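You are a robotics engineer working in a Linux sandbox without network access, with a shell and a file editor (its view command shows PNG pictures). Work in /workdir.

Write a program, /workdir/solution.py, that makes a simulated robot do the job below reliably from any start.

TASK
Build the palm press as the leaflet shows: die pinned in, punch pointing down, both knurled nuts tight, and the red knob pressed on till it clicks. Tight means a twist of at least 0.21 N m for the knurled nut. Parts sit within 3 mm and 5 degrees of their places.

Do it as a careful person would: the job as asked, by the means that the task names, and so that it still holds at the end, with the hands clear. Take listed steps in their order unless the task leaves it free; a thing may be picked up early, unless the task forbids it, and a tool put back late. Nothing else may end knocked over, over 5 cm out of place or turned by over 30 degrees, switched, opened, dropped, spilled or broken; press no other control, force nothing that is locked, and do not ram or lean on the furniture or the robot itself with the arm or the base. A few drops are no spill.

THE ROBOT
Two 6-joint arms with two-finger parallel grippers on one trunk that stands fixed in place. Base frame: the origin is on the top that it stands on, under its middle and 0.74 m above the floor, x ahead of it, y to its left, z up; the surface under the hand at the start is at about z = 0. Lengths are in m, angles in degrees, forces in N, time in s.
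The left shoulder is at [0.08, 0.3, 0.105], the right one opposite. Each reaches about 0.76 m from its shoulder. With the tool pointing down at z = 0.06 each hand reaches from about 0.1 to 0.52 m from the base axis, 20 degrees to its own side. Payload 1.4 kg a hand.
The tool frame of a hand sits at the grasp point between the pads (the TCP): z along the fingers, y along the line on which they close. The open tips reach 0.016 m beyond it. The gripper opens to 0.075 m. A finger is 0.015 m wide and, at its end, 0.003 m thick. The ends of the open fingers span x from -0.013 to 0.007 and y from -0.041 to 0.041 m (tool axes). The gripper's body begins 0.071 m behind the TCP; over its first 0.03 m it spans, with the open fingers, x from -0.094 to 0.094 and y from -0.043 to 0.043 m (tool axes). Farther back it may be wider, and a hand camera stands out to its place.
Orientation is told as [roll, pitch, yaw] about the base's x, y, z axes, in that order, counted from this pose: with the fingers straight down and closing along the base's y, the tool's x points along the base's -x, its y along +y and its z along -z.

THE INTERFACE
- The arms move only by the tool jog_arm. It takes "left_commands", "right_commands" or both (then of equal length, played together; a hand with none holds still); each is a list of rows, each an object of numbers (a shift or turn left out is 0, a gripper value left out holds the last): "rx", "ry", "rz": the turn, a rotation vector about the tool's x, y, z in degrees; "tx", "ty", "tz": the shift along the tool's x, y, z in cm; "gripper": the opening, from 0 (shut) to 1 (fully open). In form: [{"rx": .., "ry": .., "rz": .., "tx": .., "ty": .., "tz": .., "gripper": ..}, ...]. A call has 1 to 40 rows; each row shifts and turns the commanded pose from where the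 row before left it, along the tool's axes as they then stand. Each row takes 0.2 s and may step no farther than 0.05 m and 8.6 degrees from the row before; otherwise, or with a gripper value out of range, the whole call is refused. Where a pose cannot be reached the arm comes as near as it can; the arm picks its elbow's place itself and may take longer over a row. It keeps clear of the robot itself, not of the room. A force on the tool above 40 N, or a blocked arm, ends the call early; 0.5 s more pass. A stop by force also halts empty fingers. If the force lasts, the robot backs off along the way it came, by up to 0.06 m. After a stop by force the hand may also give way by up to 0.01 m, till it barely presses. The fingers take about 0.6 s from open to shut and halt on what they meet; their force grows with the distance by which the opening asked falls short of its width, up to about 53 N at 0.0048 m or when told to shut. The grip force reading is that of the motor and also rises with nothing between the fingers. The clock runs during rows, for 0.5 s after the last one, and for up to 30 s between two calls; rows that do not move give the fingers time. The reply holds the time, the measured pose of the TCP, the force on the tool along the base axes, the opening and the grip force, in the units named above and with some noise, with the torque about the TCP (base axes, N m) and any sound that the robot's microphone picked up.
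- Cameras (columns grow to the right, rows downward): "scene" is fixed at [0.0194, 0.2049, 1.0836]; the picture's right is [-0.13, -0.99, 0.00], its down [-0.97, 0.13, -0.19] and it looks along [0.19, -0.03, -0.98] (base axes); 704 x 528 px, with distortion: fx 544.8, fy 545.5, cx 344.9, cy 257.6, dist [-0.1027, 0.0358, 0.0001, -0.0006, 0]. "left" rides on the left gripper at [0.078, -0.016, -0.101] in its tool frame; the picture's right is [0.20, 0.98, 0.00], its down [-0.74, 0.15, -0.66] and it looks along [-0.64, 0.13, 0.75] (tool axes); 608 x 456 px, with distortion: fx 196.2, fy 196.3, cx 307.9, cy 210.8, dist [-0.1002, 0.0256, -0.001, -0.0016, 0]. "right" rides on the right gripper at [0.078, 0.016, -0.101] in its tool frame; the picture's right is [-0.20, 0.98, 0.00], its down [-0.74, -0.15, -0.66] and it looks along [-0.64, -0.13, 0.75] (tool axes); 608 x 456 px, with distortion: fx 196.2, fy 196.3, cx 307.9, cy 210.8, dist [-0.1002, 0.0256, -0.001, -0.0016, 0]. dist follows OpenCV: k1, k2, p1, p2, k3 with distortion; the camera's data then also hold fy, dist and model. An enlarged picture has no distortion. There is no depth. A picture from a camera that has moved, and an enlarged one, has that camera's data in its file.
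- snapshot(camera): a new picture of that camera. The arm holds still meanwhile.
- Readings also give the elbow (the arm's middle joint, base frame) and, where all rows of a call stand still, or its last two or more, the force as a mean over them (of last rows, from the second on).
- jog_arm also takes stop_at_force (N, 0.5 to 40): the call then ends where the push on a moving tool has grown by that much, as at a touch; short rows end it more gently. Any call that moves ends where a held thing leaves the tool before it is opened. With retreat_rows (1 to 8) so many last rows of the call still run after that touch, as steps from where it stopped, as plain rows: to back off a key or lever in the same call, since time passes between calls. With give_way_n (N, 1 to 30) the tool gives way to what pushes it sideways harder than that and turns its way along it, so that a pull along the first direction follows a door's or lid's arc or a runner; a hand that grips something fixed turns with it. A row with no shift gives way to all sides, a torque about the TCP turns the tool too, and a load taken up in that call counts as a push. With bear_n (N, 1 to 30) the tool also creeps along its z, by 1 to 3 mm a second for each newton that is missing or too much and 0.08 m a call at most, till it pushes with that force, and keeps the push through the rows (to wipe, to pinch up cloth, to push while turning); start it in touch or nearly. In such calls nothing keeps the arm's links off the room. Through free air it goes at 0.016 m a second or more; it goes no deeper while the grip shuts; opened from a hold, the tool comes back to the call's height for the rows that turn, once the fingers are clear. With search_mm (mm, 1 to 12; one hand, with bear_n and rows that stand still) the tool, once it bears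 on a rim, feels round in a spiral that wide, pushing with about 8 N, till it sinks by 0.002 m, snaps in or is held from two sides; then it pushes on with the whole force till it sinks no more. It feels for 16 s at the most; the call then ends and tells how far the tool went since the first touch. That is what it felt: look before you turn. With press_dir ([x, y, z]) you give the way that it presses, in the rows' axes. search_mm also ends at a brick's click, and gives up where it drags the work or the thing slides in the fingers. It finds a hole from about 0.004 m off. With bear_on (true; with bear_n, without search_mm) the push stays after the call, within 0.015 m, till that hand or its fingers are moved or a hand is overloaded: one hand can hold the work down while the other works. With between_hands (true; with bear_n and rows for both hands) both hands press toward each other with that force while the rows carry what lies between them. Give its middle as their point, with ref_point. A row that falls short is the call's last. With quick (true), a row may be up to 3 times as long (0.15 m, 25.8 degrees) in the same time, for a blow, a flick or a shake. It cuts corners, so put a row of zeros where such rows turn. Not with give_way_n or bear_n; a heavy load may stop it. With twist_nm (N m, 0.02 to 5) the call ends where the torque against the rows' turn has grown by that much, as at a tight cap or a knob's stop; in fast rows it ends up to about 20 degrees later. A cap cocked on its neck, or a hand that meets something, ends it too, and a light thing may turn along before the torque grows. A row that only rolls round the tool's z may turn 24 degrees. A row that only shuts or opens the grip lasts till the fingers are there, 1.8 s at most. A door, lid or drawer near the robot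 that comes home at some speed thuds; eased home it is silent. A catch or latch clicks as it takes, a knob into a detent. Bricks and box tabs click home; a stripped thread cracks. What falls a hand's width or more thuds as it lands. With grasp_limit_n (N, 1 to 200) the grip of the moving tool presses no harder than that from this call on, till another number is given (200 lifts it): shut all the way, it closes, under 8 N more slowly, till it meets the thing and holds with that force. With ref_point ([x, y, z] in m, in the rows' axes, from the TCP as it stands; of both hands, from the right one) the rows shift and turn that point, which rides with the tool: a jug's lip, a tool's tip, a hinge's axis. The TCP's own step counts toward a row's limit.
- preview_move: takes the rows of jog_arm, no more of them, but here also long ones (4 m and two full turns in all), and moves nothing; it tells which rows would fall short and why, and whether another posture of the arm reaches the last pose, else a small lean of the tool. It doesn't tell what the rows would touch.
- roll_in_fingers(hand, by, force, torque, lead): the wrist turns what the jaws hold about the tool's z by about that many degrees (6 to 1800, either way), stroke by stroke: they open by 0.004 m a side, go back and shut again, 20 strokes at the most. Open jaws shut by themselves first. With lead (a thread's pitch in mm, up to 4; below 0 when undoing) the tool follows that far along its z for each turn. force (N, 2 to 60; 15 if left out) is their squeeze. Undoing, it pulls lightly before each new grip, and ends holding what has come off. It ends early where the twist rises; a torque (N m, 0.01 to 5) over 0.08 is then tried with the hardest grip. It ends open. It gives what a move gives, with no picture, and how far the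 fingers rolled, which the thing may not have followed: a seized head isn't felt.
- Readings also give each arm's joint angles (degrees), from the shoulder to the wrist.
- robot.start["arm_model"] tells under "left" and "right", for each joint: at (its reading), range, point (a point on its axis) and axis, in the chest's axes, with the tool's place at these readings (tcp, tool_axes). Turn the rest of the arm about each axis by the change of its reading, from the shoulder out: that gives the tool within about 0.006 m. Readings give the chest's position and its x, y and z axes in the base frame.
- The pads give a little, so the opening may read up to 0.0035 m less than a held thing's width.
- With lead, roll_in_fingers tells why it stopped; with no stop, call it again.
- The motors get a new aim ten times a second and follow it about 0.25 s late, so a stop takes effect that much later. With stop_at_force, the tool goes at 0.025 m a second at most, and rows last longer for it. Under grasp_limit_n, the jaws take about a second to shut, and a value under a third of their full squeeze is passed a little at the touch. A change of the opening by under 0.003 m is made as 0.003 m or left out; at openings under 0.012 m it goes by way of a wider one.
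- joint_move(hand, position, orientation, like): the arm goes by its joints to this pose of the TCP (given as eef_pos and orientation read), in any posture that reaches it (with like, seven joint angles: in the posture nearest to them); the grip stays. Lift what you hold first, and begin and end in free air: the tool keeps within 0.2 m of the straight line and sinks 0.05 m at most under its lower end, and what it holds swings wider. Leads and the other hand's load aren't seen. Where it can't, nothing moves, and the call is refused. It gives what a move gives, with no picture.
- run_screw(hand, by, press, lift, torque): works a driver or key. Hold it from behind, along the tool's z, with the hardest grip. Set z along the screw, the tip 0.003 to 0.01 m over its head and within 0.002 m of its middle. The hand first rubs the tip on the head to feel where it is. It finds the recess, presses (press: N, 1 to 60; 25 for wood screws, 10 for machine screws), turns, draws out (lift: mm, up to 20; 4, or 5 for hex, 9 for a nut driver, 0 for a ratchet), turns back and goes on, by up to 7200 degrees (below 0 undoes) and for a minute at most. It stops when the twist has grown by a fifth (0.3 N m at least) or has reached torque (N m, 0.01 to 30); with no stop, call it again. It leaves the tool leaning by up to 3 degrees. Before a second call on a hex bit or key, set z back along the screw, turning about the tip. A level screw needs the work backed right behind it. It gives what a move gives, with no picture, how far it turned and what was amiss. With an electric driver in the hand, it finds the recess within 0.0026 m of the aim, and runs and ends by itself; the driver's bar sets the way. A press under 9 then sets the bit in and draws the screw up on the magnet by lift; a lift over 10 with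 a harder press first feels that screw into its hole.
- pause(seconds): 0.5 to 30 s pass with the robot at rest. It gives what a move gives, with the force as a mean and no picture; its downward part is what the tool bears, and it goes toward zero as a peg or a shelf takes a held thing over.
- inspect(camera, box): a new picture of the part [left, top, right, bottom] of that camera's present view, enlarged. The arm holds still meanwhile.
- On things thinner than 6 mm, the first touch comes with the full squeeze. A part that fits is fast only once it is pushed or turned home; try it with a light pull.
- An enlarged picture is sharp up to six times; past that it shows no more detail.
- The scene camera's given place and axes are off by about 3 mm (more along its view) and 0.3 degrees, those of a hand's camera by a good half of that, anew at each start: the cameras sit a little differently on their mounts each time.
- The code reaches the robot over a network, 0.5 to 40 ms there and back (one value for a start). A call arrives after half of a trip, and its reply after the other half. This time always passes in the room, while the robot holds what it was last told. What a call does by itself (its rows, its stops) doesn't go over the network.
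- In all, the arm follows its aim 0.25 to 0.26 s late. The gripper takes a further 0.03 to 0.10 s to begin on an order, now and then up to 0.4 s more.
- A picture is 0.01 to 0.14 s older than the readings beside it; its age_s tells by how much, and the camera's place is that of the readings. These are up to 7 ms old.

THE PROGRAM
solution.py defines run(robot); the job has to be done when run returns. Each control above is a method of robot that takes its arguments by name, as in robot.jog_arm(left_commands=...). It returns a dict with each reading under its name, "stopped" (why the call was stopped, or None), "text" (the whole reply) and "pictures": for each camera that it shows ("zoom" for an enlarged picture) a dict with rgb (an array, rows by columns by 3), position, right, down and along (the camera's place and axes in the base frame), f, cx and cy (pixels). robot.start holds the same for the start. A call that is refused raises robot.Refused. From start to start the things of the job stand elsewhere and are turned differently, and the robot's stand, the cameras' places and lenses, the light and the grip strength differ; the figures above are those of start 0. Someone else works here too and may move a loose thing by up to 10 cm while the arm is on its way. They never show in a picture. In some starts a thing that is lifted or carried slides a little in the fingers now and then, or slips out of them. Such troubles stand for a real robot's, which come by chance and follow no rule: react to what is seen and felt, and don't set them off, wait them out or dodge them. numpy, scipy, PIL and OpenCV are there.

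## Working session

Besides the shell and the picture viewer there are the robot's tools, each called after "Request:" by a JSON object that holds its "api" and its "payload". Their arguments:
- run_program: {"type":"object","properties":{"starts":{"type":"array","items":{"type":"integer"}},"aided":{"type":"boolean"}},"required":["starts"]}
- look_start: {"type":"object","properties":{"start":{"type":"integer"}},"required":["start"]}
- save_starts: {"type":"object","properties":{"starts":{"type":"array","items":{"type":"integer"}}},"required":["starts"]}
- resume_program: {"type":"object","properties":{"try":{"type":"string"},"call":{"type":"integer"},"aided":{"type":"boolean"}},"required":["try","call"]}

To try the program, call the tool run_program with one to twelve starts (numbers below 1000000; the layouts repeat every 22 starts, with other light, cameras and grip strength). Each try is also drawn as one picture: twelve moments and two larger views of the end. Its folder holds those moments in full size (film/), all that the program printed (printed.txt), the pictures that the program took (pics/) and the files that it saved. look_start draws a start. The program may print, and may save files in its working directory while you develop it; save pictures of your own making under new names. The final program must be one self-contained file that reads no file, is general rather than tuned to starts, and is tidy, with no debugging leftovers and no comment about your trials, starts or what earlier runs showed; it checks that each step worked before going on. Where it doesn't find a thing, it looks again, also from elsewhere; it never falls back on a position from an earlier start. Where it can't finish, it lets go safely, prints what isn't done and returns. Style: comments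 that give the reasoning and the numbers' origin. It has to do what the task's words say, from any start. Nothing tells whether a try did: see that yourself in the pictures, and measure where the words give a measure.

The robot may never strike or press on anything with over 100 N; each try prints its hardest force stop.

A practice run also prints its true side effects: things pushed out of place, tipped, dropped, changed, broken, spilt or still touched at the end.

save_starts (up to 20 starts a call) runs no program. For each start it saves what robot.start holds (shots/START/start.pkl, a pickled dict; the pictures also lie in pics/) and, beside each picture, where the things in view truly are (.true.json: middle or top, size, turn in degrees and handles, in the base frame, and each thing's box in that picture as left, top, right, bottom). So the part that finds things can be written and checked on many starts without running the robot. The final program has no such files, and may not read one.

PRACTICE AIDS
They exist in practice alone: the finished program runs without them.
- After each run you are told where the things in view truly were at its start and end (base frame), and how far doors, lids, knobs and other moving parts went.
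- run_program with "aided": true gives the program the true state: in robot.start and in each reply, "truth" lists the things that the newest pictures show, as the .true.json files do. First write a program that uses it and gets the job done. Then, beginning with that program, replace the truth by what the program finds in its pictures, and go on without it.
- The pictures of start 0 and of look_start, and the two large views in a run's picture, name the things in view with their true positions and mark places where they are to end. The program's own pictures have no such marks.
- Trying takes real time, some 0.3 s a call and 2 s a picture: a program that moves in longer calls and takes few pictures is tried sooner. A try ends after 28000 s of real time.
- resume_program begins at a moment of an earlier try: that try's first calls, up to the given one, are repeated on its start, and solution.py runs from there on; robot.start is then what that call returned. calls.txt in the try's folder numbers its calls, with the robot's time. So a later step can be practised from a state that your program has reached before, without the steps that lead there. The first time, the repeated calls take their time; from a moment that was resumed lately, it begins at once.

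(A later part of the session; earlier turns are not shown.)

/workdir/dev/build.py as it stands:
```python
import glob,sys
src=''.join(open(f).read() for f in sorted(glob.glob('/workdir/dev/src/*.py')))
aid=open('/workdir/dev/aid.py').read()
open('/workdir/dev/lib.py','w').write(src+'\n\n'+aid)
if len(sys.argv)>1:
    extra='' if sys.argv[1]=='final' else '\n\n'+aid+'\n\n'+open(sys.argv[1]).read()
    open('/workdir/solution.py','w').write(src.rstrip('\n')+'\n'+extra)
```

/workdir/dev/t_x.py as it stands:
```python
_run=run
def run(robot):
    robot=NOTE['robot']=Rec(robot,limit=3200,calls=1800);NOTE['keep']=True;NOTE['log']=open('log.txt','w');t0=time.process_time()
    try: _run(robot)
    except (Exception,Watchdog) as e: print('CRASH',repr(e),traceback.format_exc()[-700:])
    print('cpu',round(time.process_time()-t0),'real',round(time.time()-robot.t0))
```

```bash
cd /workdir/dev; python3 build.py t_x.py; cp -r src src_036; cat src/70_handling.py
```

```text
# ---------------------------------------------------------------- choosing a grip

SPARE_GAP = 14 * MM     # the fingers open this much wider than the part to go round it
SQUEEZE = 8 * MM        # this much narrower to hold it; the full force comes from 4.8 mm on
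LET_GO = 5 * MM         # and this much to let go of it in the press
LIFT = 45 * MM          # a part goes straight up so far: over its neighbours, the rod out of its block
# The table lets the hand lean about 40 degrees to its back and 50 to the camera's side.
ANY_TILT = (-44, -37, -30, -20, -10, 0, 10, 20, 30, 40, 47, 54)


class Grip:
    """The tool's pose in a part's frame, and the width that the fingers close on."""

    def __init__(self, T, width, liking=1.0, key=None, slant=(0, 0, 0)):
        self.T, self.width, self.liking, self.key, self.slant = T, width, liking, key, slant

    def over(self, T, height):
        """The tool's pose on its way down to the part at T; `slant` is that way's in the part's frame."""
        return pose(at=height * (UP + T[:3, :3] @ self.slant)) @ T @ self.T


def closing_axes(kind, T, axis):
    """The directions, level or nearly, in which the fingers can close along this axis of a part at T."""
    if kind.round and not axis[2]:
        if abs(T[2, 2]) > 0.98:
            return [T[:3, :3] @ rz(angle * DEG) @ axis for angle in range(0, 360, 15)]
        across = np.cross(T[:3, 2], UP)
        return [across / norm(across), -across / norm(across)]
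    return [T[:3, :3] @ axis * sense for sense in (1, -1) if abs(T[2, :3] @ axis) < 0.35]


def grips_on(kind, T, tilts, floor):
    """Ways to take a part that lies at T: pads level, fingers down or leaning along the pads."""
    floor = max(floor, apply(T, kind.corners)[:, 2].min())
    for number, (point, axis, width, below, liking) in enumerate(kind.grips):
        pinch = apply(T, point)
        for (way, closing), tilt in itertools.product(enumerate(closing_axes(kind, T, axis)), np.array(tilts) * DEG):
            rot = hand(pinch, np.arctan2(-closing[0], closing[1]), tilt)[:3, :3]
            rot = turn(np.cross(rot[:, 1], closing)) @ rot
            by_socket = kind is RAM and number == BY_SOCKET
            if by_socket:
                # The socket is only 8 mm long, so the tips' leading corner goes right up to the plate.
                if rot[:, 2] @ T[:3, 2] > -0.6:
                    continue
                pad = np.array([-7 * MM * np.sign(rot[:, 0] @ T[:3, 2]), 0, TIP_DEPTH])
            else:
                # The lowest corner of the 14 mm wide tips stays 2.5 mm over the table. Where that
                # leaves too little of the pads on a low part, the pinch moves toward that corner.
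                drop = min(below, pinch[2] - floor - 2.5 * MM) - 7 * MM * abs(np.sin(tilt))
                depth = max(TIP_DEPTH - drop / np.cos(tilt), 0)
                aside = min(max(depth - 14 * MM, 0) / max(np.tan(abs(tilt)), 0.1), 5 * MM) * np.sign(tilt)
                pad = np.array([aside, 0, min(depth, 14 * MM)])
            # Grips near 15 degrees give the camera its best view of the part in the fingers,
            # and a ram plate that stands upright is safer held by its plate.
            liked = liking * (1 - 0.25 * abs(tilt - 15 * DEG)) * (0.1 if by_socket and T[2, 2] > 0.9 else 1)
            pads = [(pad, liked)]
            if from_arms(pinch) < 0.12:
                # Next to an arm's foot the hand gains room by taking the part 4 mm off the pads' middle.
                along = np.cross(closing, UP)
                off = pad - 4 * MM * np.sign(along @ from_foot(pinch)) * along @ rot
                pads += [(off, 0.7 * liked)] * bool(abs(off[0]) < 5 * MM and off[2] < 14.5 * MM)
            for pad, liked in pads:
                grip = inv(T) @ pose(rot, pinch - rot @ pad)
                # Grips that differ only by a turn of a round part serve alike at the other end.
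                key = (number, *np.round(grip[2] * [20, 20, 20, 500]), round(norm(grip[:2, 3]) * 500),
                       0 if kind.round else way)
                yield Grip(grip, width, liked, key, 0.5 * UP * by_socket)


class Seat:
    """A part's place in the press: its pose T there, and how it gets there.

    entries: heights over T at which it meets something that it has to slip over or into, the
    first one first; marks: the points of the part that meet it; slides: it may be let go on the
    way down, once the post comes near the palm; flat: 0 to 1, the merit left to a hand that leans
    over 50 degrees there, which is low for parts that are better stood up on the table first.
    """

    def __init__(self, table, kind, x, y, z, entries, marks=((0, 0, 0),), slides=False, hover=12, flat=0.1):
        self.kind, self.T = kind, table.base.T @ shift(x * MM, y * MM, z * MM)
        self.entries, self.marks, self.slides = np.array(entries) * MM, np.array(marks) * MM, slides
        self.hover, self.flat = self.entries[0] + hover * MM, flat

    def poses(self):
        turns = [spin(angle * DEG) for angle in range(0, 360, 15)] if self.kind.round else [np.eye(4)]
        return [self.T @ turned @ alike for turned in turns for alike in self.kind.alike]


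def comfort(q):
    """0 to 1: room to the joints' ends, and distance from the wrist's singular sideways posture."""
    room = np.minimum(joint_room(q), 75 * DEG - np.abs(np.nan_to_num(q[..., 4]) - np.pi / 2)).min(-1)
    return ramp(room, 1.5 * DEG, 8.5 * DEG)


def joints_above(arm, tools, heights):
    """Joint angles for each tool pose raised by each of the heights."""
    raised_tools = np.repeat(np.array(tools)[:, None], len(heights), axis=1)
    raised_tools[..., 2, 3] += heights
    return arm.error.joints(raised_tools).reshape(len(tools), len(heights), 6)


def pick_merit(table, arm, thing, T, grip, q):
    """0 to 1 for a pick with joint angles q (from the grip up); 0 where the hand has no room."""
    gap = min(grip.width + SPARE_GAP, FULL_GAP)
    room = table.clearance(arm, q, gap, table.standing(thing), floor=False).min()
    skin = apply(grip.T, hand_skin(arm.side, gap))
    itself = Thing(thing.kind, np.eye(4)).distance(skin).min()
    room = min(room, apply(T @ grip.T, BODY_SKIN[arm.side])[:, 2].min())
    clear = room > 2 * MM and itself > 1 * MM and apply(T, skin)[:, 2].min() > 1.5 * MM
    return np.interp(room / MM, (2, 6, 15), (0.05, 0.4, 1)) if clear else 0


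def plan_seating(table, arm, seat, grip, thing, planned=()):
    """The best of the seat's equal poses for this grip: (merit, pose, height to let go at)."""
    poses = [T for T in [*planned, *seat.poses()] if (T @ grip.T)[2, 2] < 0.1]
    if not poses:
        return 0, None, None
    heights = np.linspace(0, seat.hover, int(seat.hover / (6 * MM)) + 2)
    q = joints_above(arm, [T @ grip.T for T in poses], heights[[0, -1]])
    if seat.kind is NUT:
        # There has to be room for a quarter turn clockwise.
        q = np.hstack([q, joints_above(arm, [T @ spin(-90 * DEG) @ grip.T for T in poses], [0])])
    # The nearer arm is the stiffer and the more exact one.
    merits = (comfort(q) * (1 - 0.3 * np.abs(np.nan_to_num(q[:, 0, 5])) / np.pi)
              * (1.25 - norm(seat.T[:2, 3] - ARM_BASE[arm.side][:2])))
    merits *= np.interp([np.arccos(-(T @ grip.T)[2, 2] * 0.999) / DEG for T in poses], (42, 50), (1, seat.flat))
    best = 0, None, None
    for k in np.argsort(-merits)[:8]:
        if merits[k] <= best[0]:
            break
        path = joints_above(arm, [poses[k] @ grip.T], heights)[0]
        room = table.clearance(arm, np.nan_to_num(path), grip.width + LET_GO, table.standing(thing))
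        lowest = 0
        if seat.slides:
            lowest = 1 + max(np.flatnonzero(room < 5 * MM), default=-1)
            if lowest >= len(heights) or heights[lowest] > 60 * MM:
                continue
        least = room[lowest:].min()
        merit = merits[k] * np.interp(least, (-1 * MM, 0, 5 * MM), (0, 0.5, 1)) * (1 - 3 * heights[lowest])
        if merit > best[0]:
            best = merit, poses[k], heights[lowest]
    return best


def reachable_grips(table, thing, T, tilts):
    """(merit, arm, grip, joint path) for each grip on the part at T that an arm reaches; best first."""
    options, grips = [], list(grips_on(thing.kind, T, tilts, table.floor(apply(T, thing.kind.middle))))
    for arm in table.arms if grips else ():
        paths = arm.error.joints([grip.over(T, height) for grip in grips
                                  for height in np.linspace(0, LIFT, 4)]).reshape(-1, 4, 6)
        for grip, path, ease in zip(grips, paths, comfort(paths)):
            if ease > 0:
                liking = grip.liking * (1 - 0.1 * abs(path[0, 5]) / np.pi)
                liking *= 0.1 ** sum(np.abs(path[0] - q).max() < 20 * DEG for q in arm.shunned)
                options.append((ease * liking, arm, grip, path))
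    return sorted(options, key=lambda option: -option[0])


class Plan:
    """Which arm takes a part by which grip, the pose it goes to, and how far over it it is let go."""

    def __init__(self, merit=0.0, arm=None, grip=None, goal=None, release=0.0):
        self.merit, self.arm, self.grip, self.goal, self.release = merit, arm, grip, goal, release


def tipped(kind, T):
    """How far a part is from upright; lying on a face that it is gripped by counts as worse."""
    on_grip_face = not kind.round and abs(T[2, :3] @ kind.grips[0][1]) > 0.7
    return min(lean_of(T @ alike) for alike in kind.alike) + 45 * DEG * on_grip_face


def plan_direct(table, thing, T, seat, seatings):
    """The best way from pose T on the table straight to the seat; `seatings` saves work between calls."""
    best = Plan()
    tilts = ANY_TILT if tipped(thing.kind, T) > 30 * DEG else range(-10, 41, 10)
    for merit, arm, grip, path in reachable_grips(table, thing, T, tilts):
        if merit <= best.merit:
            break
        if (arm, grip.key) not in seatings:
            seatings[arm, grip.key] = grip, plan_seating(table, arm, seat, grip, thing)
        like, (seating, goal, release) = seatings[arm, grip.key]
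        if merit * seating > best.merit:
            merit *= seating * pick_merit(table, arm, thing, T, grip, path)
            if merit > best.merit:
                best = Plan(merit, arm, grip, goal @ spin(yaw_of(like.T @ inv(grip.T)) * thing.kind.round), release)
    return best


def free_spots(table, thing):
    """Places on the table with room for the part and a hand, well apart, the roomiest first."""
    spots = np.mgrid[0.14:0.43:0.02, -0.5:0.51:0.02, 0.01:0.02].reshape(3, -1).T
    room = nearest(spots[:, None], table.standing(thing) + MAST + KEPT_OUT, 0.2) - thing.kind.radius
    merit = np.minimum(room, 0.06) - 0.3 * np.abs(from_arms(spots) - 0.28) - 0.03 * np.abs(spots[:, 1])
    chosen = []
    for k in np.argsort(-merit):
        if room[k] > 10 * MM and all(norm(spots[k] - other) > 0.06 for other in chosen):
            chosen.append(spots[k])
    return chosen[:12]


def ways_to_set_down(arm, kind, T, grip):
    """Poses over the origin that a turn about the closing axis brings the part into.

    Yields (merit, the rest, the pose to let go at). Where the hand would meet the table first, the
    part is let go a little short of its rest or a few millimetres over it, and settles by itself.
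    """
    closing, skin = grip.T[:3, 1], apply(grip.T, hand_skin(arm.side, grip.width + LET_GO))
    ups = [(rest @ alike)[2, :3] for rest, alike in itertools.product(kind.rests, kind.alike)]
    if kind.round and abs(closing[2]) < 0.5:
        ups = [np.cross(closing, UP) * side * norm(up[:2]) + up[2] * UP for up in ups for side in (1, -1)]
    elif kind.round:
        ups = [T[2, :3]]
    for k, up in enumerate(ups):
        if abs(up @ closing) > 0.1 or any(up @ earlier > 0.99 for earlier in ups[:k]):
            continue
        rot, options = tipping(T[:3, :3] @ up).T @ T[:3, :3], []
        for short in (0, 8, -8, 16, -16):
            goal = kind.resting(rot @ turn(closing * short * DEG))
            drop = max(3 * MM - apply(goal, skin)[:, 2].min(), 0)
            options.append((1 - abs(short) / 40 - drop / (20 * MM), kind.resting(rot), raised(goal, drop)))
        merit, rest, goal = max(options, key=lambda option: option[0])
        # The pin and the rod stand on a few millimetres, so they are not stood up from lying.
        stood_up = kind in (PIN, ROD) and up[2] > 0.9 and T[2, 2] < 0.9
        if merit > 0.2 and (goal @ grip.T)[2, 2] < -0.5 and not stood_up:
            yield merit, rest, goal


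def placings(spots):
    return [shift(*spot[:2]) @ spin(yaw * DEG) for spot in spots for yaw in range(0, 360, 30)]


def plan_relay(table, thing, seat, seatings):
    """A place and pose on the table from which the part can be seated, or else stands more upright."""
    kind, best, tried = thing.kind, Plan(), {}
    places, now = placings(free_spots(table, thing)), tipped(kind, thing.T)
    options = []
    for merit, arm, grip, path in reachable_grips(table, thing, thing.T, ANY_TILT):
        if len(options) > 150:
            break
        merit *= pick_merit(table, arm, thing, thing.T, grip, path)
        for ease, rest, goal in ways_to_set_down(arm, kind, thing.T, grip) if merit and places else ():
            if tipped(kind, rest) < now + 15 * DEG:
                options.append((merit * ease, arm, grip, rest, goal))
    for merit, arm, grip, rest, goal in sorted(options, key=lambda option: -option[0]):
        # Without a way on to the seat, a move is still worth something if it rights the part,
        # and a little if it only gives the fingers more room.
        anyway = 0.1 if tipped(kind, rest) < now - 35 * DEG else 0.002
        q = joints_above(arm, [place @ goal @ grip.T for place in places], np.linspace(0, LIFT, 4))
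        merits, looked = merit * comfort(q) * np.linspace(1, 0.9, len(q)), 0
        for k in np.argsort(-merits):
            if merits[k] * (1 if len(tried) < 40 else anyway) <= best.merit or looked >= 6:
                break
            value = merits[k] * pick_merit(table, arm, thing, places[k] @ goal, grip, q[k])
            if value > best.merit:
                name, looked = tuple(np.round((places[k] @ rest)[:3].ravel(), 2)), looked + 1
                if name not in tried and len(tried) < 40:
                    tried[name] = plan_direct(table, thing, places[k] @ rest, seat, seatings).merit
                value *= max(min(tried.get(name, 0) / 0.5, 1), anyway)
                if value > best.merit:
                    best = Plan(value, arm, grip, places[k] @ goal)
                if value > 0.7 * merit:
                    return best
    return best


# ---------------------------------------------------------------- picking up

class NotThere(Trouble):
    """A thing is not where it was taken to be."""

    def __init__(self, text, thing):
        super().__init__(text)
        self.thing = thing


def lookalikes(table, kind, T):
    """What a part seen from afar may turn out to be."""
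    middle = apply(T, kind.middle)
< truncated lines 281-310 >
...e {kind.name} is not where it was seen", thing)
    thing.T = T
    return covariance


def fit_held(picture, kind, T, tool):
    """The pose and agreement of a part last known at T, which may have slid or turned along the pads."""
    reaches = (14, 10, 7, 5, 3, 3, 2)
    best = fit(kind.solids, T, [picture], spread(1.5, 1.0, 1.5, 1.5), reaches, kind.middle)[:2]
    pinch, axes = apply(tool, (0, 0, 9 * MM)), np.kron(np.eye(2), tool[:3, :3])
    along_pads = axes @ np.diag(np.r_[np.array([2, 0.7, 2]) * MM, np.array([1, 3, 1]) * DEG] ** 2) @ axes.T
    slides = np.mgrid[-7:8, -0.6:0.7:0.6, -4:13].reshape(3, -1).T * MM @ tool[:3, :3].T
    tips = [pose(at=pinch) @ pose(turn(tool[:3, 1] * tip * DEG)) @ pose(at=-pinch) for tip in range(-24, 25, 3)]
    clues, to_beat = Clues(picture, pinch, 0.6 * MM), best[1] + 0.06
    for _, start in sorted((clues.shifted(kind, tip @ T, slides) for tip in tips), key=lambda pair: -pair[0])[:3]:
        slid = fit(kind.solids, start, [picture], along_pads, reaches[1:], apply(inv(start), pinch))[:2]
        # A shift along the view only changes the size a little, so it takes more to be believed.
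        ray = (pinch - picture.eye) / norm(pinch - picture.eye)
        merit = slid[1] - 0.02 * abs((apply(slid[0] @ inv(T), pinch) - pinch) @ ray) / MM
        if merit > to_beat:
            best, to_beat = slid, merit
    return best


def measure_held(table, arm):
    """Measure how the part sits in the fingers."""
    thing, tool = arm.held, arm.pose
    kind, thing.T = thing.kind, tool @ arm.grip
    if kind is SPRING:
        # Its coils give no clear edges; its bore leaves 2.5 mm of play on the stud for what it may slide.
        return
    picture = arm.look(thing.corners, 12)
    picture.hiders += [(other.kind.solids, other.T) for other in table.things if other.built or other is table.base]
    T, agreement = fit_held(picture, kind, thing.T, tool)
    note("held", picture, kind, T, ag=agreement, moved=between(thing.T, T), grip=apply(inv(tool) @ T, kind.middle))
    keep_held(picture, arm, T)
    if agreement < max(0.3, 0.45 * thing.agreement):
        raise Trouble(f"the {kind.name} does not sit in the fingers as it was taken")
    thing.T, thing.agreement, arm.grip = T, agreement, inv(tool) @ T


def pick(table, arm, thing, grip):
    gap = min(grip.width + SPARE_GAP, FULL_GAP)
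    table.travel(arm, arm.error.joints(grip.over(thing.T, LIFT))[0], gap)
    covariance = measure_lying(table, arm, thing, doubt_of(thing.T, 5, 4) + spread(0, 1.7, 0.5, 0), 15 * MM)
    arm.line(grip.over(thing.T, 20 * MM))
    if thing.kind is not SPRING:    # from this near its coils would be taken for its rims
        measure_lying(table, arm, thing, covariance + spread(1, 0.5, 0.3, 0.3), 3 * MM)
    try:
        arm.line(grip.over(thing.T, 2 * MM), 6 * MM)
        arm.settle(thing.T @ grip.T, 0.8 * MM)
    except Barred:
        # Next to an arm's foot the last millimetres may be barred; the pads are wide enough for 3.
        if norm(between(thing.T @ grip.T, arm.pose)[:3]) > 3 * MM:
            raise
    before = arm.pose
    arm.width = grip.width
    arm.set_gap(grip.width + 3 * MM)
    arm.set_gap(grip.width - SQUEEZE, 3 * MM)
    note("shut", gap=arm.opening, force=arm.reply[arm.side + "_grip_force"], aim=between(thing.T @ grip.T, before),
         pulled=between(before, arm.pose))
    if not arm.holding:
        raise NotThere(f"the fingers closed to {arm.opening / MM:.0f} mm on the {thing.kind.name}", thing)
    # The pads take out what the hand was off across them; what it was off along them stays.
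    off = inv(arm.pose) @ thing.T @ grip.T
    arm.grip = pose(ry(turn_of(off[:3, :3])[1]), off[:3, 3] * [1, 0, 1]) @ inv(grip.T)
    arm.held, thing.agreement, thing.score = thing, 0.0, 2.0
    measure_held(table, arm)
    arm.line(raised(arm.pose, LIFT), 6 * MM)
    if not arm.holding:
        raise Trouble(f"the {thing.kind.name} stayed behind")
    if table.floor(thing.middle):
        table.withdraw(arm)


def lower(arm, goal, height, step):
    """Go down the line over `goal` to this height; False if the part is held up on the way."""
    for _ in range(30):
        now = arm.height_over(goal)
        if now < height + 1.5 * MM:
            return True
        aim = max(height, now - step)
        arm.line(raised(goal, aim) @ inv(arm.grip), 3 * MM, free=False)
        note("lower", aim=aim, off=between(raised(goal, aim), arm.pose @ arm.grip), force=arm.reply[arm.side + "_contact_force"], push=arm.push)
        astray = norm(between(goal, arm.pose @ arm.grip)[:2])
        if astray > 6 * MM:
            raise Trouble(f"the {arm.held.kind.name} is pushed {astray / MM:.0f} mm aside")
        if arm.height_over(goal) - aim > 0.7 * (now - aim) and arm.push > 6 * MM:
            break
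    return False


def let_go(table, arm, T):
    """Stop pushing, open the fingers a little and go up; the part is left at T."""
    relaxed = arm.joints(arm.pose)[0] + arm.bias
    arm.send([relaxed + arm.bearing(arm.q)])
    # The lead that bore the part's weight goes as the fingers open.
    arm.send([relaxed] * 3, arm.opening + np.array([0.5, 1, 1]) * (LET_GO + 2 * MM))
    arm.held.T, arm.held = T, None
    table.withdraw(arm)


def set_down(table, arm, goal):
    """Put the held part on the table at about this pose.

    Unless it stands upright there, it may still roll or tip; then it is forgotten, and the place
    where to look for it is returned.
    """
    thing = arm.held
    table.travel(arm, arm.error.joints(raised(goal, LIFT) @ inv(arm.grip))[0])
    above = raised(goal, 10 * MM) @ inv(arm.grip)
    arm.line(above, 6 * MM)
    arm.settle(above, 1.5 * MM)
    # The table's height is known to a few millimetres here, so feel for it.
    lower(arm, goal, -10 * MM, 3 * MM)
    let_go(table, arm, raised(arm.pose @ arm.grip, -arm.height_over(goal)))
    if tipped(thing.kind, goal) < 3 * DEG and abs(thing.corners[:, 2].min()) < 3 * MM:
        return None
    return table.lose(thing, thing.middle)


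def put_aside(table, arm):
    """Set the held part down on a free spot, if the arm can in one of its resting poses."""
    thing, grip = arm.held, Grip(inv(arm.grip), arm.width)
    thing.T = arm.pose @ arm.grip
    goals = [goal for _, _, goal in ways_to_set_down(arm, thing.kind, thing.T, grip)]
    goals.sort(key=lambda goal: tipped(thing.kind, goal))
    for goal in [*goals, thing.kind.resting(thing.T[:3, :3])]:
        poses = [place @ goal for place in placings(free_spots(table, thing))]
        q = joints_above(arm, [T @ grip.T for T in poses], np.linspace(0, LIFT, 4))
        for k in np.argsort(-comfort(q), kind="stable")[:20]:
            if comfort(q[k]) > 0 and table.clearance(arm, q[k], arm.width, table.standing()).min() > -MM:
                return set_down(table, arm, poses[k])
    raise Trouble(f"there is no place to set the {thing.kind.name} down")


# ---------------------------------------------------------------- seating

def stud_points(table):
    """For each stud, points on its tip and its foot."""
    return [apply(table.base.T, np.array([(x + dx, y + dy, z) for z in (POST_TOP + 8, STUD_TOP)
                                          for dx, dy in ((4, 0), (-4, 0), (0, 4), (0, -4))]) * MM)
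            for x, y in POSTS]


def with_press(table, arm, picture):
    """Tell the picture about the parts that are built in or held."""
    if arm.held:
        arm.held.T = arm.pose @ arm.grip
    picture.hiders = picture.hiders + [(t.kind.solids, t.T) for t in table.things
                                       if t.built or t is arm.held]
    return picture


def sight_press(table, arm, doubt):
    """Correct the hand's pose, which may be `doubt` mm off, by pictures of the base and the studs."""
    view = with_press(table, arm, arm.view())
    studs = [points for points in stud_points(table) if view.shows(points).mean() > 0.3]
    pictures = [arm.look(table.base.corners)] + [arm.look(points, 12) for points in studs]
    camera, agreement, _ = locate_camera(
        table, [with_press(table, arm, picture) for picture in pictures], [table.base.T],
        spread(doubt, doubt, doubt / 4, doubt / 4), (16, 10, 6, 4, 3, 2))
    # Built-in parts cover much of the base; few edges suffice if they lie just where they should.
    moved = norm(apply(arm.view().T @ inv(camera), table.base.middle) - table.base.middle)
    if agreement < (0.25 if moved < 2 * doubt * MM else 0.4):
        raise NotThere("the press is not where it was seen", table.base)
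    arm.fix = camera @ inv(arm.error.tool(arm.q)[0] @ arm.error.seat())


def beside(table, arm, tool):
    """A pose near `tool` from which the held part does not cover the studs."""
    def studs_in_view(T):
        view = arm.view(T)
        view.hiders = [(arm.held.kind.solids, T @ arm.grip)]
        return with_press(table, arm, view).shows(np.vstack(stud_points(table))).mean()

    options = [tool @ shift(y=y * MM) for y in (0, 25, -25, 35, -35)]
    options = [T for T in options if joint_room(arm.joints(T))[0] > DEG and table.clearance(
        arm, arm.joints(T), arm.width, table.standing(), arm.load)[0] > 6 * MM] or [tool]
    return max(options, key=lambda T: studs_in_view(T) - 8 * norm(T[:3, 3] - tool[:3, 3]))


def hover(table, arm, seat, goal):
    """Carry the part over its seat, steered by pictures of it and of the press."""
    waiting = beside(table, arm, raised(goal, seat.hover) @ inv(arm.grip))
    table.travel(arm, arm.error.joints(waiting)[0])
    arm.settle(waiting, 2.5 * MM)
    measure_held(table, arm)
    sight_press(table, arm, 2)
    above = raised(goal, seat.hover) @ inv(arm.grip)
    arm.line(above, 6 * MM)
    arm.settle(above, 1 * MM if seat.hover > seat.entries[0] + 20 * MM else 2.5 * MM)


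def line_up(table, arm, seat, goal, entry):
    """Look again, and bring the part's marks to 2.5 mm over what they have to enter."""
    measure_held(table, arm)
    sight_press(table, arm, 0.6)
    above = raised(goal, entry + 2.5 * MM) @ inv(arm.grip)
    arm.line(above, 4 * MM)
    arm.settle(above, 0.5 * MM, apply(arm.grip, seat.marks))
    note("start", off=between(above, arm.pose))


def centre_on_stud(arm, above):
    """Touch the stud inside the held ring from four sides; the middle tells how the ring truly sits."""
    for axis in rz(heading_of(arm.pose)).T[:2]:
        touches = []
        for sense in (1, -1):
            # The play is 2.5 mm each way, the ring may be as far off, and friction takes 2 mm.
            arm.line(pose(at=sense * 7 * MM * axis) @ above @ inv(arm.grip), 3 * MM, free=False)
            touches.append((apply(arm.pose @ arm.grip, (0, 0, 8 * MM)) - above[:3, 3]) @ axis)
        note("touch", a=touches[0], b=touches[1])
        arm.grip = inv(arm.pose) @ pose(at=-np.mean(touches) * axis) @ arm.pose @ arm.grip
    arm.line(above @ inv(arm.grip), 3 * MM)
    arm.settle(above @ inv(arm.grip), 0.5 * MM, apply(arm.grip, [(0, 0, 0)]))


def enter(table, arm, seat, goal, entry, depth):
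    """Get the part past one thing that it has to slip over or into, down to `depth` over its seat."""
    def past():
        return arm.height_over(goal) < max(entry - 4 * MM, depth + 1.5 * MM)

    # A ring that has the stud inside it cannot be far off, so it is tried without another look.
    on_stud = seat.slides and entry < seat.entries[0]
    for attempt, aside in enumerate((0, 3.5, -7, 10.5, -14)):
        if not on_stud:
            if seat.kind is SPRING:
                # It is not measured in the fingers, so try to either side along the pads.
                arm.grip = shift(aside * MM) @ arm.grip
            line_up(table, arm, seat, goal, entry)
        elif attempt:
            centre_on_stud(arm, raised(goal, arm.height_over(goal)))
        if lower(arm, goal, depth, 4 * MM) or past():
            return
        rim = max(arm.height_over(goal), entry)
        # The robot's own search is a last resort where it misleads: it takes a spring's giving way
        # for the hole, and it tips the pin and the rod in the fingers while nothing guides them.
        if attempt > 1 or not (seat.kind is SPRING or seat.kind in (PIN, ROD) and entry == seat.entries[0]):
            arm.feel_for_hole()
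            note("felt", off=between(goal, arm.pose @ arm.grip), text=arm.reply["stopped"])
            if norm(between(goal, arm.pose @ arm.grip)[:2]) > 10 * MM:
                raise Trouble(f"the {seat.kind.name} has slid off")
            if past():
                return
        arm.line(raised(goal, rim + 3.5 * MM) @ inv(arm.grip), 4 * MM, free=False)
    raise Trouble(f"the {seat.kind.name} does not go in")


def insert(table, arm, seat, goal, release):
    """Lower the part over or into each thing that it meets, down to `release` over its seat."""
    def go_down(height, short):
        if not lower(arm, goal, height, 15 * MM) and arm.height_over(goal) > height + short:
            raise Trouble(f"the {seat.kind.name} is held up {arm.height_over(goal) / MM:.0f} mm over its place")

    for entry in seat.entries[seat.entries >= release]:
        go_down(entry + 4 * MM, 8 * MM)
        enter(table, arm, seat, goal, entry, max(release, entry - 6 * MM))
    # A ring that is on its post finds the rest of the way by itself.
    go_down(release, 50 * MM if seat.slides else 5 * MM)
    note("down", by=arm.height_over(goal))


def seen_at(table, arm, thing, T, higher):
    """Look for a part at pose T in the press, or up to so much higher. Returns its pose, or None."""
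    kind = thing.kind

    def shown(tool):
        view = among_things(table, arm, arm.view(tool), thing)
        return view.shows(apply(T, kind.skin)).mean()

    def best_fit(starts):
        picture = arm.look(np.vstack([apply(start, kind.corners) for start in starts]), 10)
        among_things(table, arm, picture, thing)
        seen, agreement = max((fit(kind.solids, start, [picture], spread(1, 2.5, 1.5, 1.5), (14, 10, 7, 5, 3, 3, 2),
                                   kind.middle)[:2] for start in starts), key=lambda result: result[1])
        note("after", picture, kind, seen, ag=agreement, off=between(T, seen), shown=shown(arm.pose))
        return seen, agreement

    others = sorted(views_of_base(table, arm), key=lambda q: -shown(arm.error.tool(q)[0]))[:2]
    elsewhere = [*(raised(T, height) for height in np.arange(0, higher, 5 * MM)),
                 *(pose(at=rz(angle) @ [4 * MM, 0, 0]) @ raised(T, height)
                   for angle in np.arange(4) * np.pi / 2 for height in (0, 5 * MM))]
    found = [(None, 0.35)]
    for q in [None] * int(shown(arm.pose) > 0.4) + others:
        if q is not None:
            table.travel(arm, q, FULL_GAP)
        sight_press(table, arm, 2)
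        seen, agreement = best_fit([T])
        if agreement > 0.35 and norm(apply(seen, kind.middle) - apply(T, kind.middle)) < 2.7 * MM:
            return seen
        found.append(best_fit(elsewhere))
    return max(found, key=lambda result: result[1])[0]
```

```bash
cd /workdir/dev; cat src/80_fastening.py src/90_job.py; cat aid.py
```

```text
# ---------------------------------------------------------------- screwing on a nut

# Twists in N m, over what the wrist's friction shows while the nut runs free. The job asks for
# 0.21; the margin is for the reading's error.
TWIST_AIM, TWIST_ENOUGH = 0.48, 0.33


def twist_home(arm, goal, idle):
    """Wind the soft wrist up 3 degrees at a time. Returns the greatest twist that the nut bore."""
    start, axis, borne = arm.pose, pose(at=goal[:3, 3]), 0.0
    for angle in np.arange(3, 46, 3) * DEG:
        aim = axis @ spin(-angle) @ inv(axis) @ start
        if joint_room(arm.joints(aim))[0] < DEG:
            break
        stopped = arm.send(arm.joints(aim)[[0, 0, 0]] + arm.bias)
        twist, lag = arm.reply[arm.side + "_torque"][2] - idle, between(aim, arm.pose)[5]
        note("twist", twist=str(round(twist, 2)), lag=lag / DEG, why=stopped)
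        # A twist that is real also bends the wrist, by about 11 degrees for each N m.
        if lag > 2.5 * DEG:
            borne = max(borne, twist)
        if stopped or borne > TWIST_AIM:
            break
    arm.go_slack()
    return borne


def screw_on(table, arm, seat, goal):
    """Set the held nut on its stud and run it down, in clockwise strokes as long as the arm makes."""
    def turned(angles):
        # The pads are long enough to hold the nut all along its 7 mm of thread from one height.
        return arm.joints([raised(goal, 3 * MM) @ spin(angle) @ inv(arm.grip) for angle in angles])

    def now():
        return yaw_of(inv(goal) @ arm.pose @ arm.grip)

    def swing(angle):
        """With open fingers, turn the hand round the stud to this angle."""
        arm.set_gap(arm.width + 9 * MM, 30 * MM)
        path = turned(np.linspace(now(), angle, int(abs(angle - now()) / (8 * DEG)) + 2)[1:])
        # A swing that ends short only makes the next stroke shorter.
        with contextlib.suppress(Trouble):
            arm.follow(path)

    def regrip(angle):
        swing(angle)
        arm.set_gap(arm.width - SQUEEZE, 30 * MM)
        if not arm.holding:
            raise Trouble("the nut is no longer on its stud")

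    line_up(table, arm, seat, goal, seat.entries[0])
    lower(arm, goal, 0, 3 * MM)
    note("on stud", by=arm.height_over(goal))
    angles = np.arange(120, -150, -6) * DEG
    q = turned(angles)
    barred = (comfort(q[:, None]) < 0.3) | (
        table.clearance(arm, np.nan_to_num(q), arm.width + 9 * MM, table.standing()) < 0)
    first = angles[barred & (angles > 0)].min(initial=126 * DEG) - 6 * DEG
    last = angles[barred & (angles < 0)].max(initial=-150 * DEG) + 6 * DEG
    if last > -45 * DEG:
        raise Trouble("the hand has no room to turn the nut")
    start, total, borne, idle = 0, 0, 0, []
    # The thread is 5.5 turns long.
    while total < 9 * 2 * np.pi and borne < TWIST_ENOUGH:
        stroke = turned(np.arange(start, last - DEG, -6 * DEG))
        stopped = arm.send(arm.with_lead(stroke, free=False), twist_nm=0.3)
        total += max(start - now(), 30 * DEG)
        note("stroke", total=total / DEG, tq=str(arm.reply[arm.side + "_torque"][2]), why=stopped, off=between(goal, arm.pose @ arm.grip))
        if stopped:
            regrip(min(first, last + 70 * DEG))
            borne = twist_home(arm, goal, np.clip(np.median(idle or [0.15]), 0.05, 0.3))
        else:
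            idle.append(arm.reply[arm.side + "_torque"][2])
        if borne < TWIST_ENOUGH:
            regrip(start := first)
    if borne < TWIST_ENOUGH:
        raise Trouble("the nut turns without getting tight")
    swing(0)
    print(f"The nut is tight: it bore {borne:.2f} N m after {total / (2 * np.pi):.1f} turns.")


# ---------------------------------------------------------------- pressing on the knob

def bear_down(arm, T, force):
    """Push the held part, whose pose is to stay T, straight down with this force.

    The wrist is far softer than the shoulder, so a command that merely lies lower would tip the
    hand. Instead each joint is led by the torque that this force asks of it.
    """
    q = arm.joints(T @ inv(arm.grip))[0]
    if joint_room(q) < 0:
        raise Trouble(f"the {arm.side} arm cannot press there")
    lead = arm.lifting(q, -force)
    aim = q + arm.bias + lead + arm.slack * np.clip(lead / (0.5 * DEG), -1, 1)
    return arm.send(np.linspace(inverse(arm.side, arm.command)[0], aim, 4)[[1, 2, 3, 3]])


def press_on(table, arm, seat, goal):
    """Slip the held knob over the rod's tip and press, harder by 3 N a step, till it clicks."""
    heard, force = len(arm.sounds), 1
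    insert(table, arm, seat, goal, 0)
    # 28 N here reads as about 31 N, safely under the robot's own stop at 40 N.
    while force < 28 and not {"snap", "click"} & set(arm.sounds[heard:]):
        force += 3
        stopped = bear_down(arm, raised(goal, arm.height_over(goal)), force)
        note("press", force=force, off=between(goal, arm.pose @ arm.grip), f=arm.reply[arm.side + "_contact_force"], why=stopped, heard=arm.sounds[heard:])
        if stopped:
            break
    # The ram has sunk on its springs; let it rise again gently.
    for force in range(force - 4, -1, -4):
        bear_down(arm, raised(goal, arm.height_over(goal)), force)
    if not {"snap", "click"} & set(arm.sounds[heard:]):
        raise Trouble("the knob does not click")


# ---------------------------------------------------------------- the job

def seats_of(table):
    """The leaflet's steps in their order, with heights from the sizes of the parts below each."""
    def on_posts(kind, z, entries, **options):
        return [Seat(table, kind, x, y, z, entries, **options) for x, y in POSTS]

    def holes(z):
        return [(0, POST_Y, z), (0, -POST_Y, z)]

    # A ring meets first the stud's tip and then the post's shoulder, 21 mm lower.
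    return [Seat(table, DIE, POST_X, 0, PLATE_TOP, [5.5], [(-18, 0, 0), (18, 0, 0)], hover=85),
            Seat(table, PIN, PIN_X, 0, 12.6, [17, 11.4], hover=75, flat=0.7),
            *on_posts(COLLAR, 24, [124, 103], slides=True),
            *on_posts(SPRING, 44, [104, 83], slides=True),
            Seat(table, RAM, POST_X, 0, 68, [64, 43], holes(16), flat=0.7),
            *on_posts(SPACER, 98, [50, 29], slides=True),
            Seat(table, CROSSHEAD, POST_X, 0, 128, [20], holes(0)),
            *on_posts(NUT, 140, [8], flat=0.03),
            Seat(table, ROD, POST_X, 0, 98, [42, 8], flat=0.7),
            Seat(table, KNOB, POST_X, 0, 171, [12], hover=8)]


def loose_ones(table, kind, near):
    """The parts of a kind that are still to go in; looks for one, first near a point, if none is known."""
    def known():
        return [thing for thing in table.best(kind) if not thing.built]

    if near is not None:
        look_over(table, [kind], near, 0.16)
    for _ in range(2):
        if not known():
            table.astray.add(kind)
            look_over(table, [kind])
    if not known():
        raise Trouble(f"no {kind.name} is to be seen")
    # One that lies in the press has to be out of the way first.
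    return [thing for thing in known() if table.floor(thing.middle)] or known()


def take(table, plan, thing):
    """Pick the part; a posture in which that went wrong is avoided from then on."""
    posture = plan.arm.error.joints(thing.T @ plan.grip.T)[0]
    try:
        pick(table, plan.arm, thing, plan.grip)
    except Trouble as trouble:
        if not isinstance(trouble, NotThere):
            plan.arm.shunned.append(posture)
        raise


def fetch(table, seat, near):
    """Take a part for this seat; one that no grip brings there is first set down another way.

    Returns the arm and the planned pose in the press.
    """
    for _ in range(6):
        loose, seatings = loose_ones(table, seat.kind, near), {}
        plan, thing = max(((plan_direct(table, thing, thing.T, seat, seatings), thing) for thing in loose),
                          key=lambda pair: pair[0].merit)
        relay = Plan()
        if plan.merit < 0.12:
            relay, other = max(((plan_relay(table, thing, seat, seatings), thing) for thing in loose),
                               key=lambda pair: pair[0].merit)
        for p, t in [(plan, thing)] + ([(relay, other)] if relay.merit else []): note("=====plan" if p is plan else "=====relay", kind=seat.kind, merit=p.merit * 1000, at=t.middle, lean=round(lean_of(t.T) / DEG), how=p.arm and (p.arm.side, p.grip.key[0], round(tilt_of(t.T @ p.grip.T) / DEG), round(heading_of(t.T @ p.grip.T) / DEG), round(tilt_of(p.goal @ p.grip.T) / DEG), round(heading_of(p.goal @ p.grip.T) / DEG), round(lean_of(p.goal) / DEG)), release=p.release)
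        if plan.merit > 0.3 * relay.merit:
            take(table, plan, thing)
            return plan.arm, plan.goal
        if not relay.merit:
            break
        take(table, relay, other)
        near = set_down(table, relay.arm, relay.goal)
    raise NotThere(f"no grip brings the {seat.kind.name} to its place", thing)


def place(table, arm, seat, goal, release):
    """Build the held part in, let go of it and make sure by a picture that it sits."""
    thing = arm.held
    hover(table, arm, seat, goal)
    if seat.kind is NUT:
        screw_on(table, arm, seat, goal)
    elif seat.kind is KNOB:
        press_on(table, arm, seat, goal)
    else:
        insert(table, arm, seat, goal, release)
    let_go(table, arm, goal)
    confirm(table, arm, seat, thing, goal, seat.kind in (NUT, KNOB))


def confirm(table, arm, seat, thing, goal, fastened):
    """Count the part as built in if a picture shows it in its place; else note where it is."""
    thing.T = goal
    seen = seen_at(table, arm, thing, goal, seat.entries[0] + 5 * MM)
    if seen is None and not fastened:
        table.astray.add(thing.kind)
        raise NotThere(f"the {thing.kind.name} is not seen in its place", thing)
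    off = 0 if seen is None else norm(apply(seen, thing.kind.middle) - thing.middle)
    # A nut that has tightened and a knob that has clicked are home, and must not be pulled at.
    thing.built = fastened or off < 3 * MM and thing.kind not in (NUT, KNOB)
    if thing.kind is ROD or not thing.built:
        thing.T = seen
    if not thing.built:
        raise Trouble(f"the {thing.kind.name} sits loose, {off / MM:.0f} mm off its place")


def fell_home(table, seat, near):
    """Whether a part that slipped out right over its seat has dropped into it."""
    if norm(near[:2] - seat.T[:2, 3]) > 25 * MM:
        return False
    thing = Thing(seat.kind, seat.T)
    table.things.append(thing)
    confirm(table, min(table.arms, key=lambda arm: norm(arm.pose[:3, 3] - near)), seat, thing, seat.T, False)
    return True


def recover(table, trouble):
    """Bring the hands clear after a trouble. Returns where a part that is gone was last, and if it fell."""
    near, fell = None, False
    if isinstance(trouble, NotThere) and trouble.thing in table.things and trouble.thing is not table.base:
        near = trouble.thing.middle
        table.things.remove(trouble.thing)
        table.disproved.append(trouble.thing)
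    for arm in table.arms:
        if arm.held and not arm.holding:
            near, fell = table.lose(arm.held, apply(arm.pose @ arm.grip, arm.held.kind.middle)), True
            arm.held = None
        if table.clearance(arm, arm.q, arm.opening, table.standing(), arm.load)[0] < 15 * MM or arm.pose[2, 3] < 0.1:
            arm.go_slack()
            if not arm.held:
                arm.set_gap(max(arm.opening, arm.width + LET_GO))
            table.withdraw(arm)
            arm.go_slack()
    return near, fell


def build_in(table, seat):
    """One step of the leaflet, tried again after whatever went wrong."""
    near, misses, trouble = None, 0, None
    if seat.kind is KNOB:
        # The rod has play in its socket, so the knob goes to where its tip was seen.
        seat.T[:2, 3] = apply(table.best(ROD)[0].T, (0, 0, 85 * MM))[:2]
    for _ in range(12):
        try:
            if trouble:
                last, trouble = trouble, None
                (near, fell), misses = recover(table, last), misses + 1
                if fell and fell_home(table, seat, near):
                    return
            arm, planned = next((arm for arm in table.arms if arm.held), None), []
            if arm is None:
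                arm, goal = fetch(table, seat, near)
                planned, misses = [goal], 0
            merit, goal, release = plan_seating(table, arm, seat, Grip(inv(arm.grip), arm.width), arm.held, planned)
            note("seating", merit=merit * 1000, release=release)
            if merit and misses < 2:
                return place(table, arm, seat, goal, release)
            # It may be held another way than is thought, so it gets a close look before the next pick.
            table.astray.add(seat.kind)
            near = put_aside(table, arm)
        except (Trouble, table.scene.robot.Refused) as error:
            print(f"Trouble with the {seat.kind.name}: {error}.")
            note("TROUBLE", why=str(error))
            trouble = error
    if trouble:
        recover(table, trouble)
    raise Trouble(f"the {seat.kind.name} could not be built in")


def clear_hands(table):
    """Set down what is held and draw both arms in, as far as that can be done."""
    for arm in table.arms:
        try:
            if arm.held:
                put_aside(table, arm)
            table.park(arm)
        except (Trouble, arm.robot.Refused) as trouble:
            print(f"The {arm.side} arm stays where it is: {trouble}.")


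def run(robot):
    table, left = Table(robot), ["every part"]
    try:
        set_up(table)
        seats = seats_of(table)
        for number, seat in enumerate(seats):
            left = [later.kind.name for later in seats[number:]]
            save_state(table, number)
            build_in(table, seat)
        print("The press is built.")
    except Exception as trouble:    # whatever it was, the hands have to be cleared
        print(f"Stopped: {trouble}. Not built in: {', '.join(left)}.")
        note("STOP", why=traceback.format_exc()[-900:])
    clear_hands(table)
# ---- development helpers
import pickle,time,json,os,sys,traceback
np.set_printoptions(precision=2,suppress=True,linewidth=220)
NAMES={'brass die':DIE,'red die pin':PIN,'brass collar':COLLAR,'yellow press spring':SPRING,'white spacer':SPACER,'ram plate':RAM,'green crosshead':CROSSHEAD,'knurled nut':NUT,'push rod':ROD,'red palm knob':KNOB,'pin block':BLOCK,'wooden rest':REST,'leaflet':LEAFLET,'press base':BASE}
def from_truth(t):
    k=NAMES.get(t['name'])
    if k is None:
        k=SPOOL if 'spool' in t['name'] else ROLL if 'roll' in t['name'] or 'webbing' in t['name'] else None
        if k is None: return None
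    yaw=t['yaw']*DEG+(0 if k in(BLOCK,REST) else np.pi/2);c=np.array(t['centre'])
    if k is LEAFLET: return Thing(k,shift(c[0],c[1])@spin(yaw)@shift(-.029)@k.rests[0])
    return Thing(k,pose(rz(yaw),c-rz(yaw)@k.middle))
def true_things(reply): return [x for x in map(from_truth,reply['truth']) if x]
def drawn(pic,items,scale=1):
    im=cv2.resize(pic.rgb[...,::-1],None,fx=scale,fy=scale,interpolation=cv2.INTER_CUBIC)
    for solids,T in items:
        for u in outline(solids,T,pic,3)[1]: cv2.circle(im,tuple(np.round(((u+.5)*scale-.5)*16).astype(int)),8,(255,0,255),-1,cv2.LINE_AA,4)
    return im
def mm(d): return np.r_[d[:3]*1000,d[3:]/DEG]
class Watchdog(BaseException): pass
class Rec:
    """records all calls (without pixels: those are in pics/)"""
    def __init__(s,robot,limit=900,calls=1500):
        import signal
        def ring(*a): raise Watchdog('WATCHDOG alarm')
        try: signal.signal(signal.SIGALRM,ring);signal.alarm(limit+60)
        except Exception as e: print('no alarm',e)
        s.t0=time.time();s.limit=limit;s.calls=calls
        s.robot=robot;s.start=robot.start;s.Refused=robot.Refused;s.f=open('rec.pkl','wb');s.n=0;s.dump('start',{},robot.start)
    def dump(s,name,kw,r):
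        r=dict(r)
        if 'pictures' in r: r['pictures']={c:{k:v for k,v in p.items() if k!='rgb'} for c,p in r['pictures'].items()}
        pickle.dump((s.n,name,kw,r),s.f);s.f.flush()
    def __getattr__(s,name):
        def call(**kw):
            if time.time()-s.t0>s.limit or s.n>s.calls: raise Watchdog('WATCHDOG %d calls %d s'%(s.n,time.time()-s.t0))
            s.n+=1;r=getattr(s.robot,name)(**kw);s.dump(name,kw,r);return r
        return call
def load_rec(folder):
    f=open(folder+'/rec.pkl','rb');out=[]
    while True:
        try: out.append(pickle.load(f))
        except EOFError: break
    files=sorted((x for x in os.listdir(folder+'/pics') if x.endswith('.png') and not x.startswith('000_')),key=lambda x:int(x.split('_')[0]));k=0
    for n,name,kw,r in out:
        for c,p in (r.get('pictures') or {}).items():
            if n==0: p['file']=f'{folder}/pics/000_{c}.png'
            elif k<len(files): p['file']=f'{folder}/pics/{files[k]}';k+=1
    return out
def with_pixels(folder,e):
    r=dict(e[3])
    if r.get('pictures'): r['pictures']={c:dict(p,rgb=cv2.imread(p['file'])[...,::-1].copy()) for c,p in r['pictures'].items()}
    return r
class Replay:
    class Refused(Exception): pass
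    class End(BaseException): pass
    def __init__(s,folder,until=None):
        s.folder=folder;s.log=load_rec(folder);s.start=with_pixels(folder,s.log[0]);s.n=0;s.until=until
    def __getattr__(s,name):
        def call(**kw):
            s.n+=1
            if s.n>=len(s.log) or s.n==s.until or s.log[s.n][1]!=name: raise Replay.End(s.n)
            return with_pixels(s.folder,s.log[s.n])
        return call

NOTE=dict(n=0,robot=None,save=True)
def note(what,picture=None,kind=None,T=None,**kw):
    def f(v):
        if isinstance(v,np.ndarray): return str(mm(v) if v.shape==(6,) else v*1000)
        if isinstance(v,(float,np.floating)): return '%.1fmm'%(v*1000) if abs(v)<.2 and v!=0 else '%.2f'%v
        return str(v)
    n=NOTE['robot'].n if NOTE['robot'] else 0
    if picture is not None and NOTE['save']:
        NOTE['n']+=1;os.makedirs('n',exist_ok=True);im=drawn(picture,[(kind.solids,T)] if kind else [])
        cv2.imwrite('n/%03d_%s.jpg'%(NOTE['n'],what),im[::-1,::-1] if picture.rgb.shape[1]<700 else im);what+='#%d'%NOTE['n']
    print(n,what,kind.name if kind else '',*(k+'='+f(v) for k,v in kw.items()),flush=True,file=NOTE.get('log') or sys.stdout)

class _P(pickle.Pickler):
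    def persistent_id(s,o):
        if o is NOTE['robot']: return 'robot'
        if isinstance(o,(Kind,list)) and any(v is o for v in (HAND_BODY,*LOOSE,BASE,LEAFLET,ARM_FOOT,ARM_LINK,WHOLE_HAND)) or (isinstance(o,type) and o.__name__ in globals() and globals()[o.__name__] is o and o.__module__==Thing.__module__):
            for k,v in globals().items():
                if v is o: return k
class _U(pickle.Unpickler):
    def persistent_load(s,k): return NOTE['robot'] if k=='robot' else globals()[k]
def save_state(*x):
    n=NOTE['robot'].n;os.makedirs('st',exist_ok=True)
    for a in x[0].arms+[x[0].scene]: a.lens.hiders=[];a.lens.smooth=None;a.lens.rgb=a.lens.rgb[:1]
    for a in x[0].arms: a.reply={k:v for k,v in a.reply.items() if k!='pictures'}
    _P(open('st/%d.pkl'%n,'wb')).dump(x);note('state',x=x[1:])
def load_state(run,n):
    NOTE['robot'].n=n
    return _U(open('/workdir/runs/%s/st/%d.pkl'%(run,n),'rb')).load()

def keep_view(what,pic,kind,T):
    "saves a picture with its camera for fitting sizes later"
    os.makedirs('v',exist_ok=True);NOTE['v']=NOTE.get('v',0)+1
    d=dict(rgb=pic.rgb,right=pic.T[:3,0],down=pic.T[:3,1],along=pic.T[:3,2],position=pic.eye,f=pic.focal[0],fy=pic.focal[1],cx=pic.centre[0],cy=pic.centre[1])
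    arm=NOTE['arm']
    pickle.dump(dict(what=what,pic=d,grey=pic.grey,kind=kind.name,T=T,tool=arm.pose,opening=arm.opening),open('v/%03d_%s_%s.pkl'%(NOTE['v'],what,kind.name.replace(' ','')),'wb'))
def load_views(pattern):
    import glob;out=[]
    for f in sorted(glob.glob(pattern)):
        v=pickle.load(open(f,'rb'));p=v['pic']=Picture(v['pic']);p.grey=v['grey'];v['file']=f
        p.hiders=[(HAND_BODY,v['tool'])]+[(pieces,v['tool']@shift(y=sign*(v['opening']/2-MM))) for sign,pieces in FINGERS.items()];out.append(v)
    return out

def keep_patch(pic,paint,patch):
    "saves a picture with pose and hiders for tuning the search offline"
    if not NOTE.get('keep'): return
    os.makedirs('v',exist_ok=True);NOTE['v']=NOTE.get('v',0)+1
    import copy;p=copy.copy(pic);p.smooth=None
    if paint is not None and pic.dist.any(): p=None
    _P(open('v/%03d.pkl'%NOTE['v'],'wb')).dump((p,paint,patch))
def keep_held(pic,arm,T):
    if not NOTE.get('keep'): return
    os.makedirs('h',exist_ok=True);import copy;p=copy.copy(pic);p.smooth=None;p.rgb=None
    _P(open('h/%d.pkl'%NOTE['robot'].n,'wb')).dump((p,arm.held.kind,arm.held.T,T,arm.pose))
def keep_lying(pic,kind,T):
    if not NOTE.get('keep'): return
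    os.makedirs('l',exist_ok=True);import copy;p=copy.copy(pic);p.smooth=None
    _P(open('l/%d_%s.pkl'%(NOTE['robot'].n,kind.name.replace(' ','')),'wb')).dump((p,kind,T,[],{}))
def load_patch(f):
    p,paint,patch=_U(open(f,'rb')).load()
    if p is not None: p.smooth=cv2.GaussianBlur(p.rgb.astype(np.float32),(0,0),1.0)
    return p,paint,patch
def layout(k):
    "true things of a layout from the saved starts"
    import glob;out={}
    for f in glob.glob('/workdir/shots/%d/pics/*.true.json'%(k%22)):
        for t in json.load(open(f))['things']: out[t['name'],*np.round(t['centre'],2)]=t
    return list(out.values())
def compare(things,truth):
    left=list(things);bad=[];errs=[]
    for t in truth:
        x=from_truth(t);c=np.array(t['centre'])
        m=min((y for y in left if y.kind is x.kind),key=lambda y:norm(y.middle-c),default=None)
        if m is None or norm(m.middle-c)>(.05 if x.kind is LEAFLET else .02): bad.append('MISS %s %s'%(t['name'],c))
        else: left.remove(m);errs.append('%s %.0f/%.2f'%(x.kind.name[:6],norm(m.middle-c)*1000,m.score))
    print(*errs,sep=', ');print(*bad,*('EXTRA %s %s %.2f'%(y.kind.name,y.middle,y.score) for y in left),sep='; ')
```

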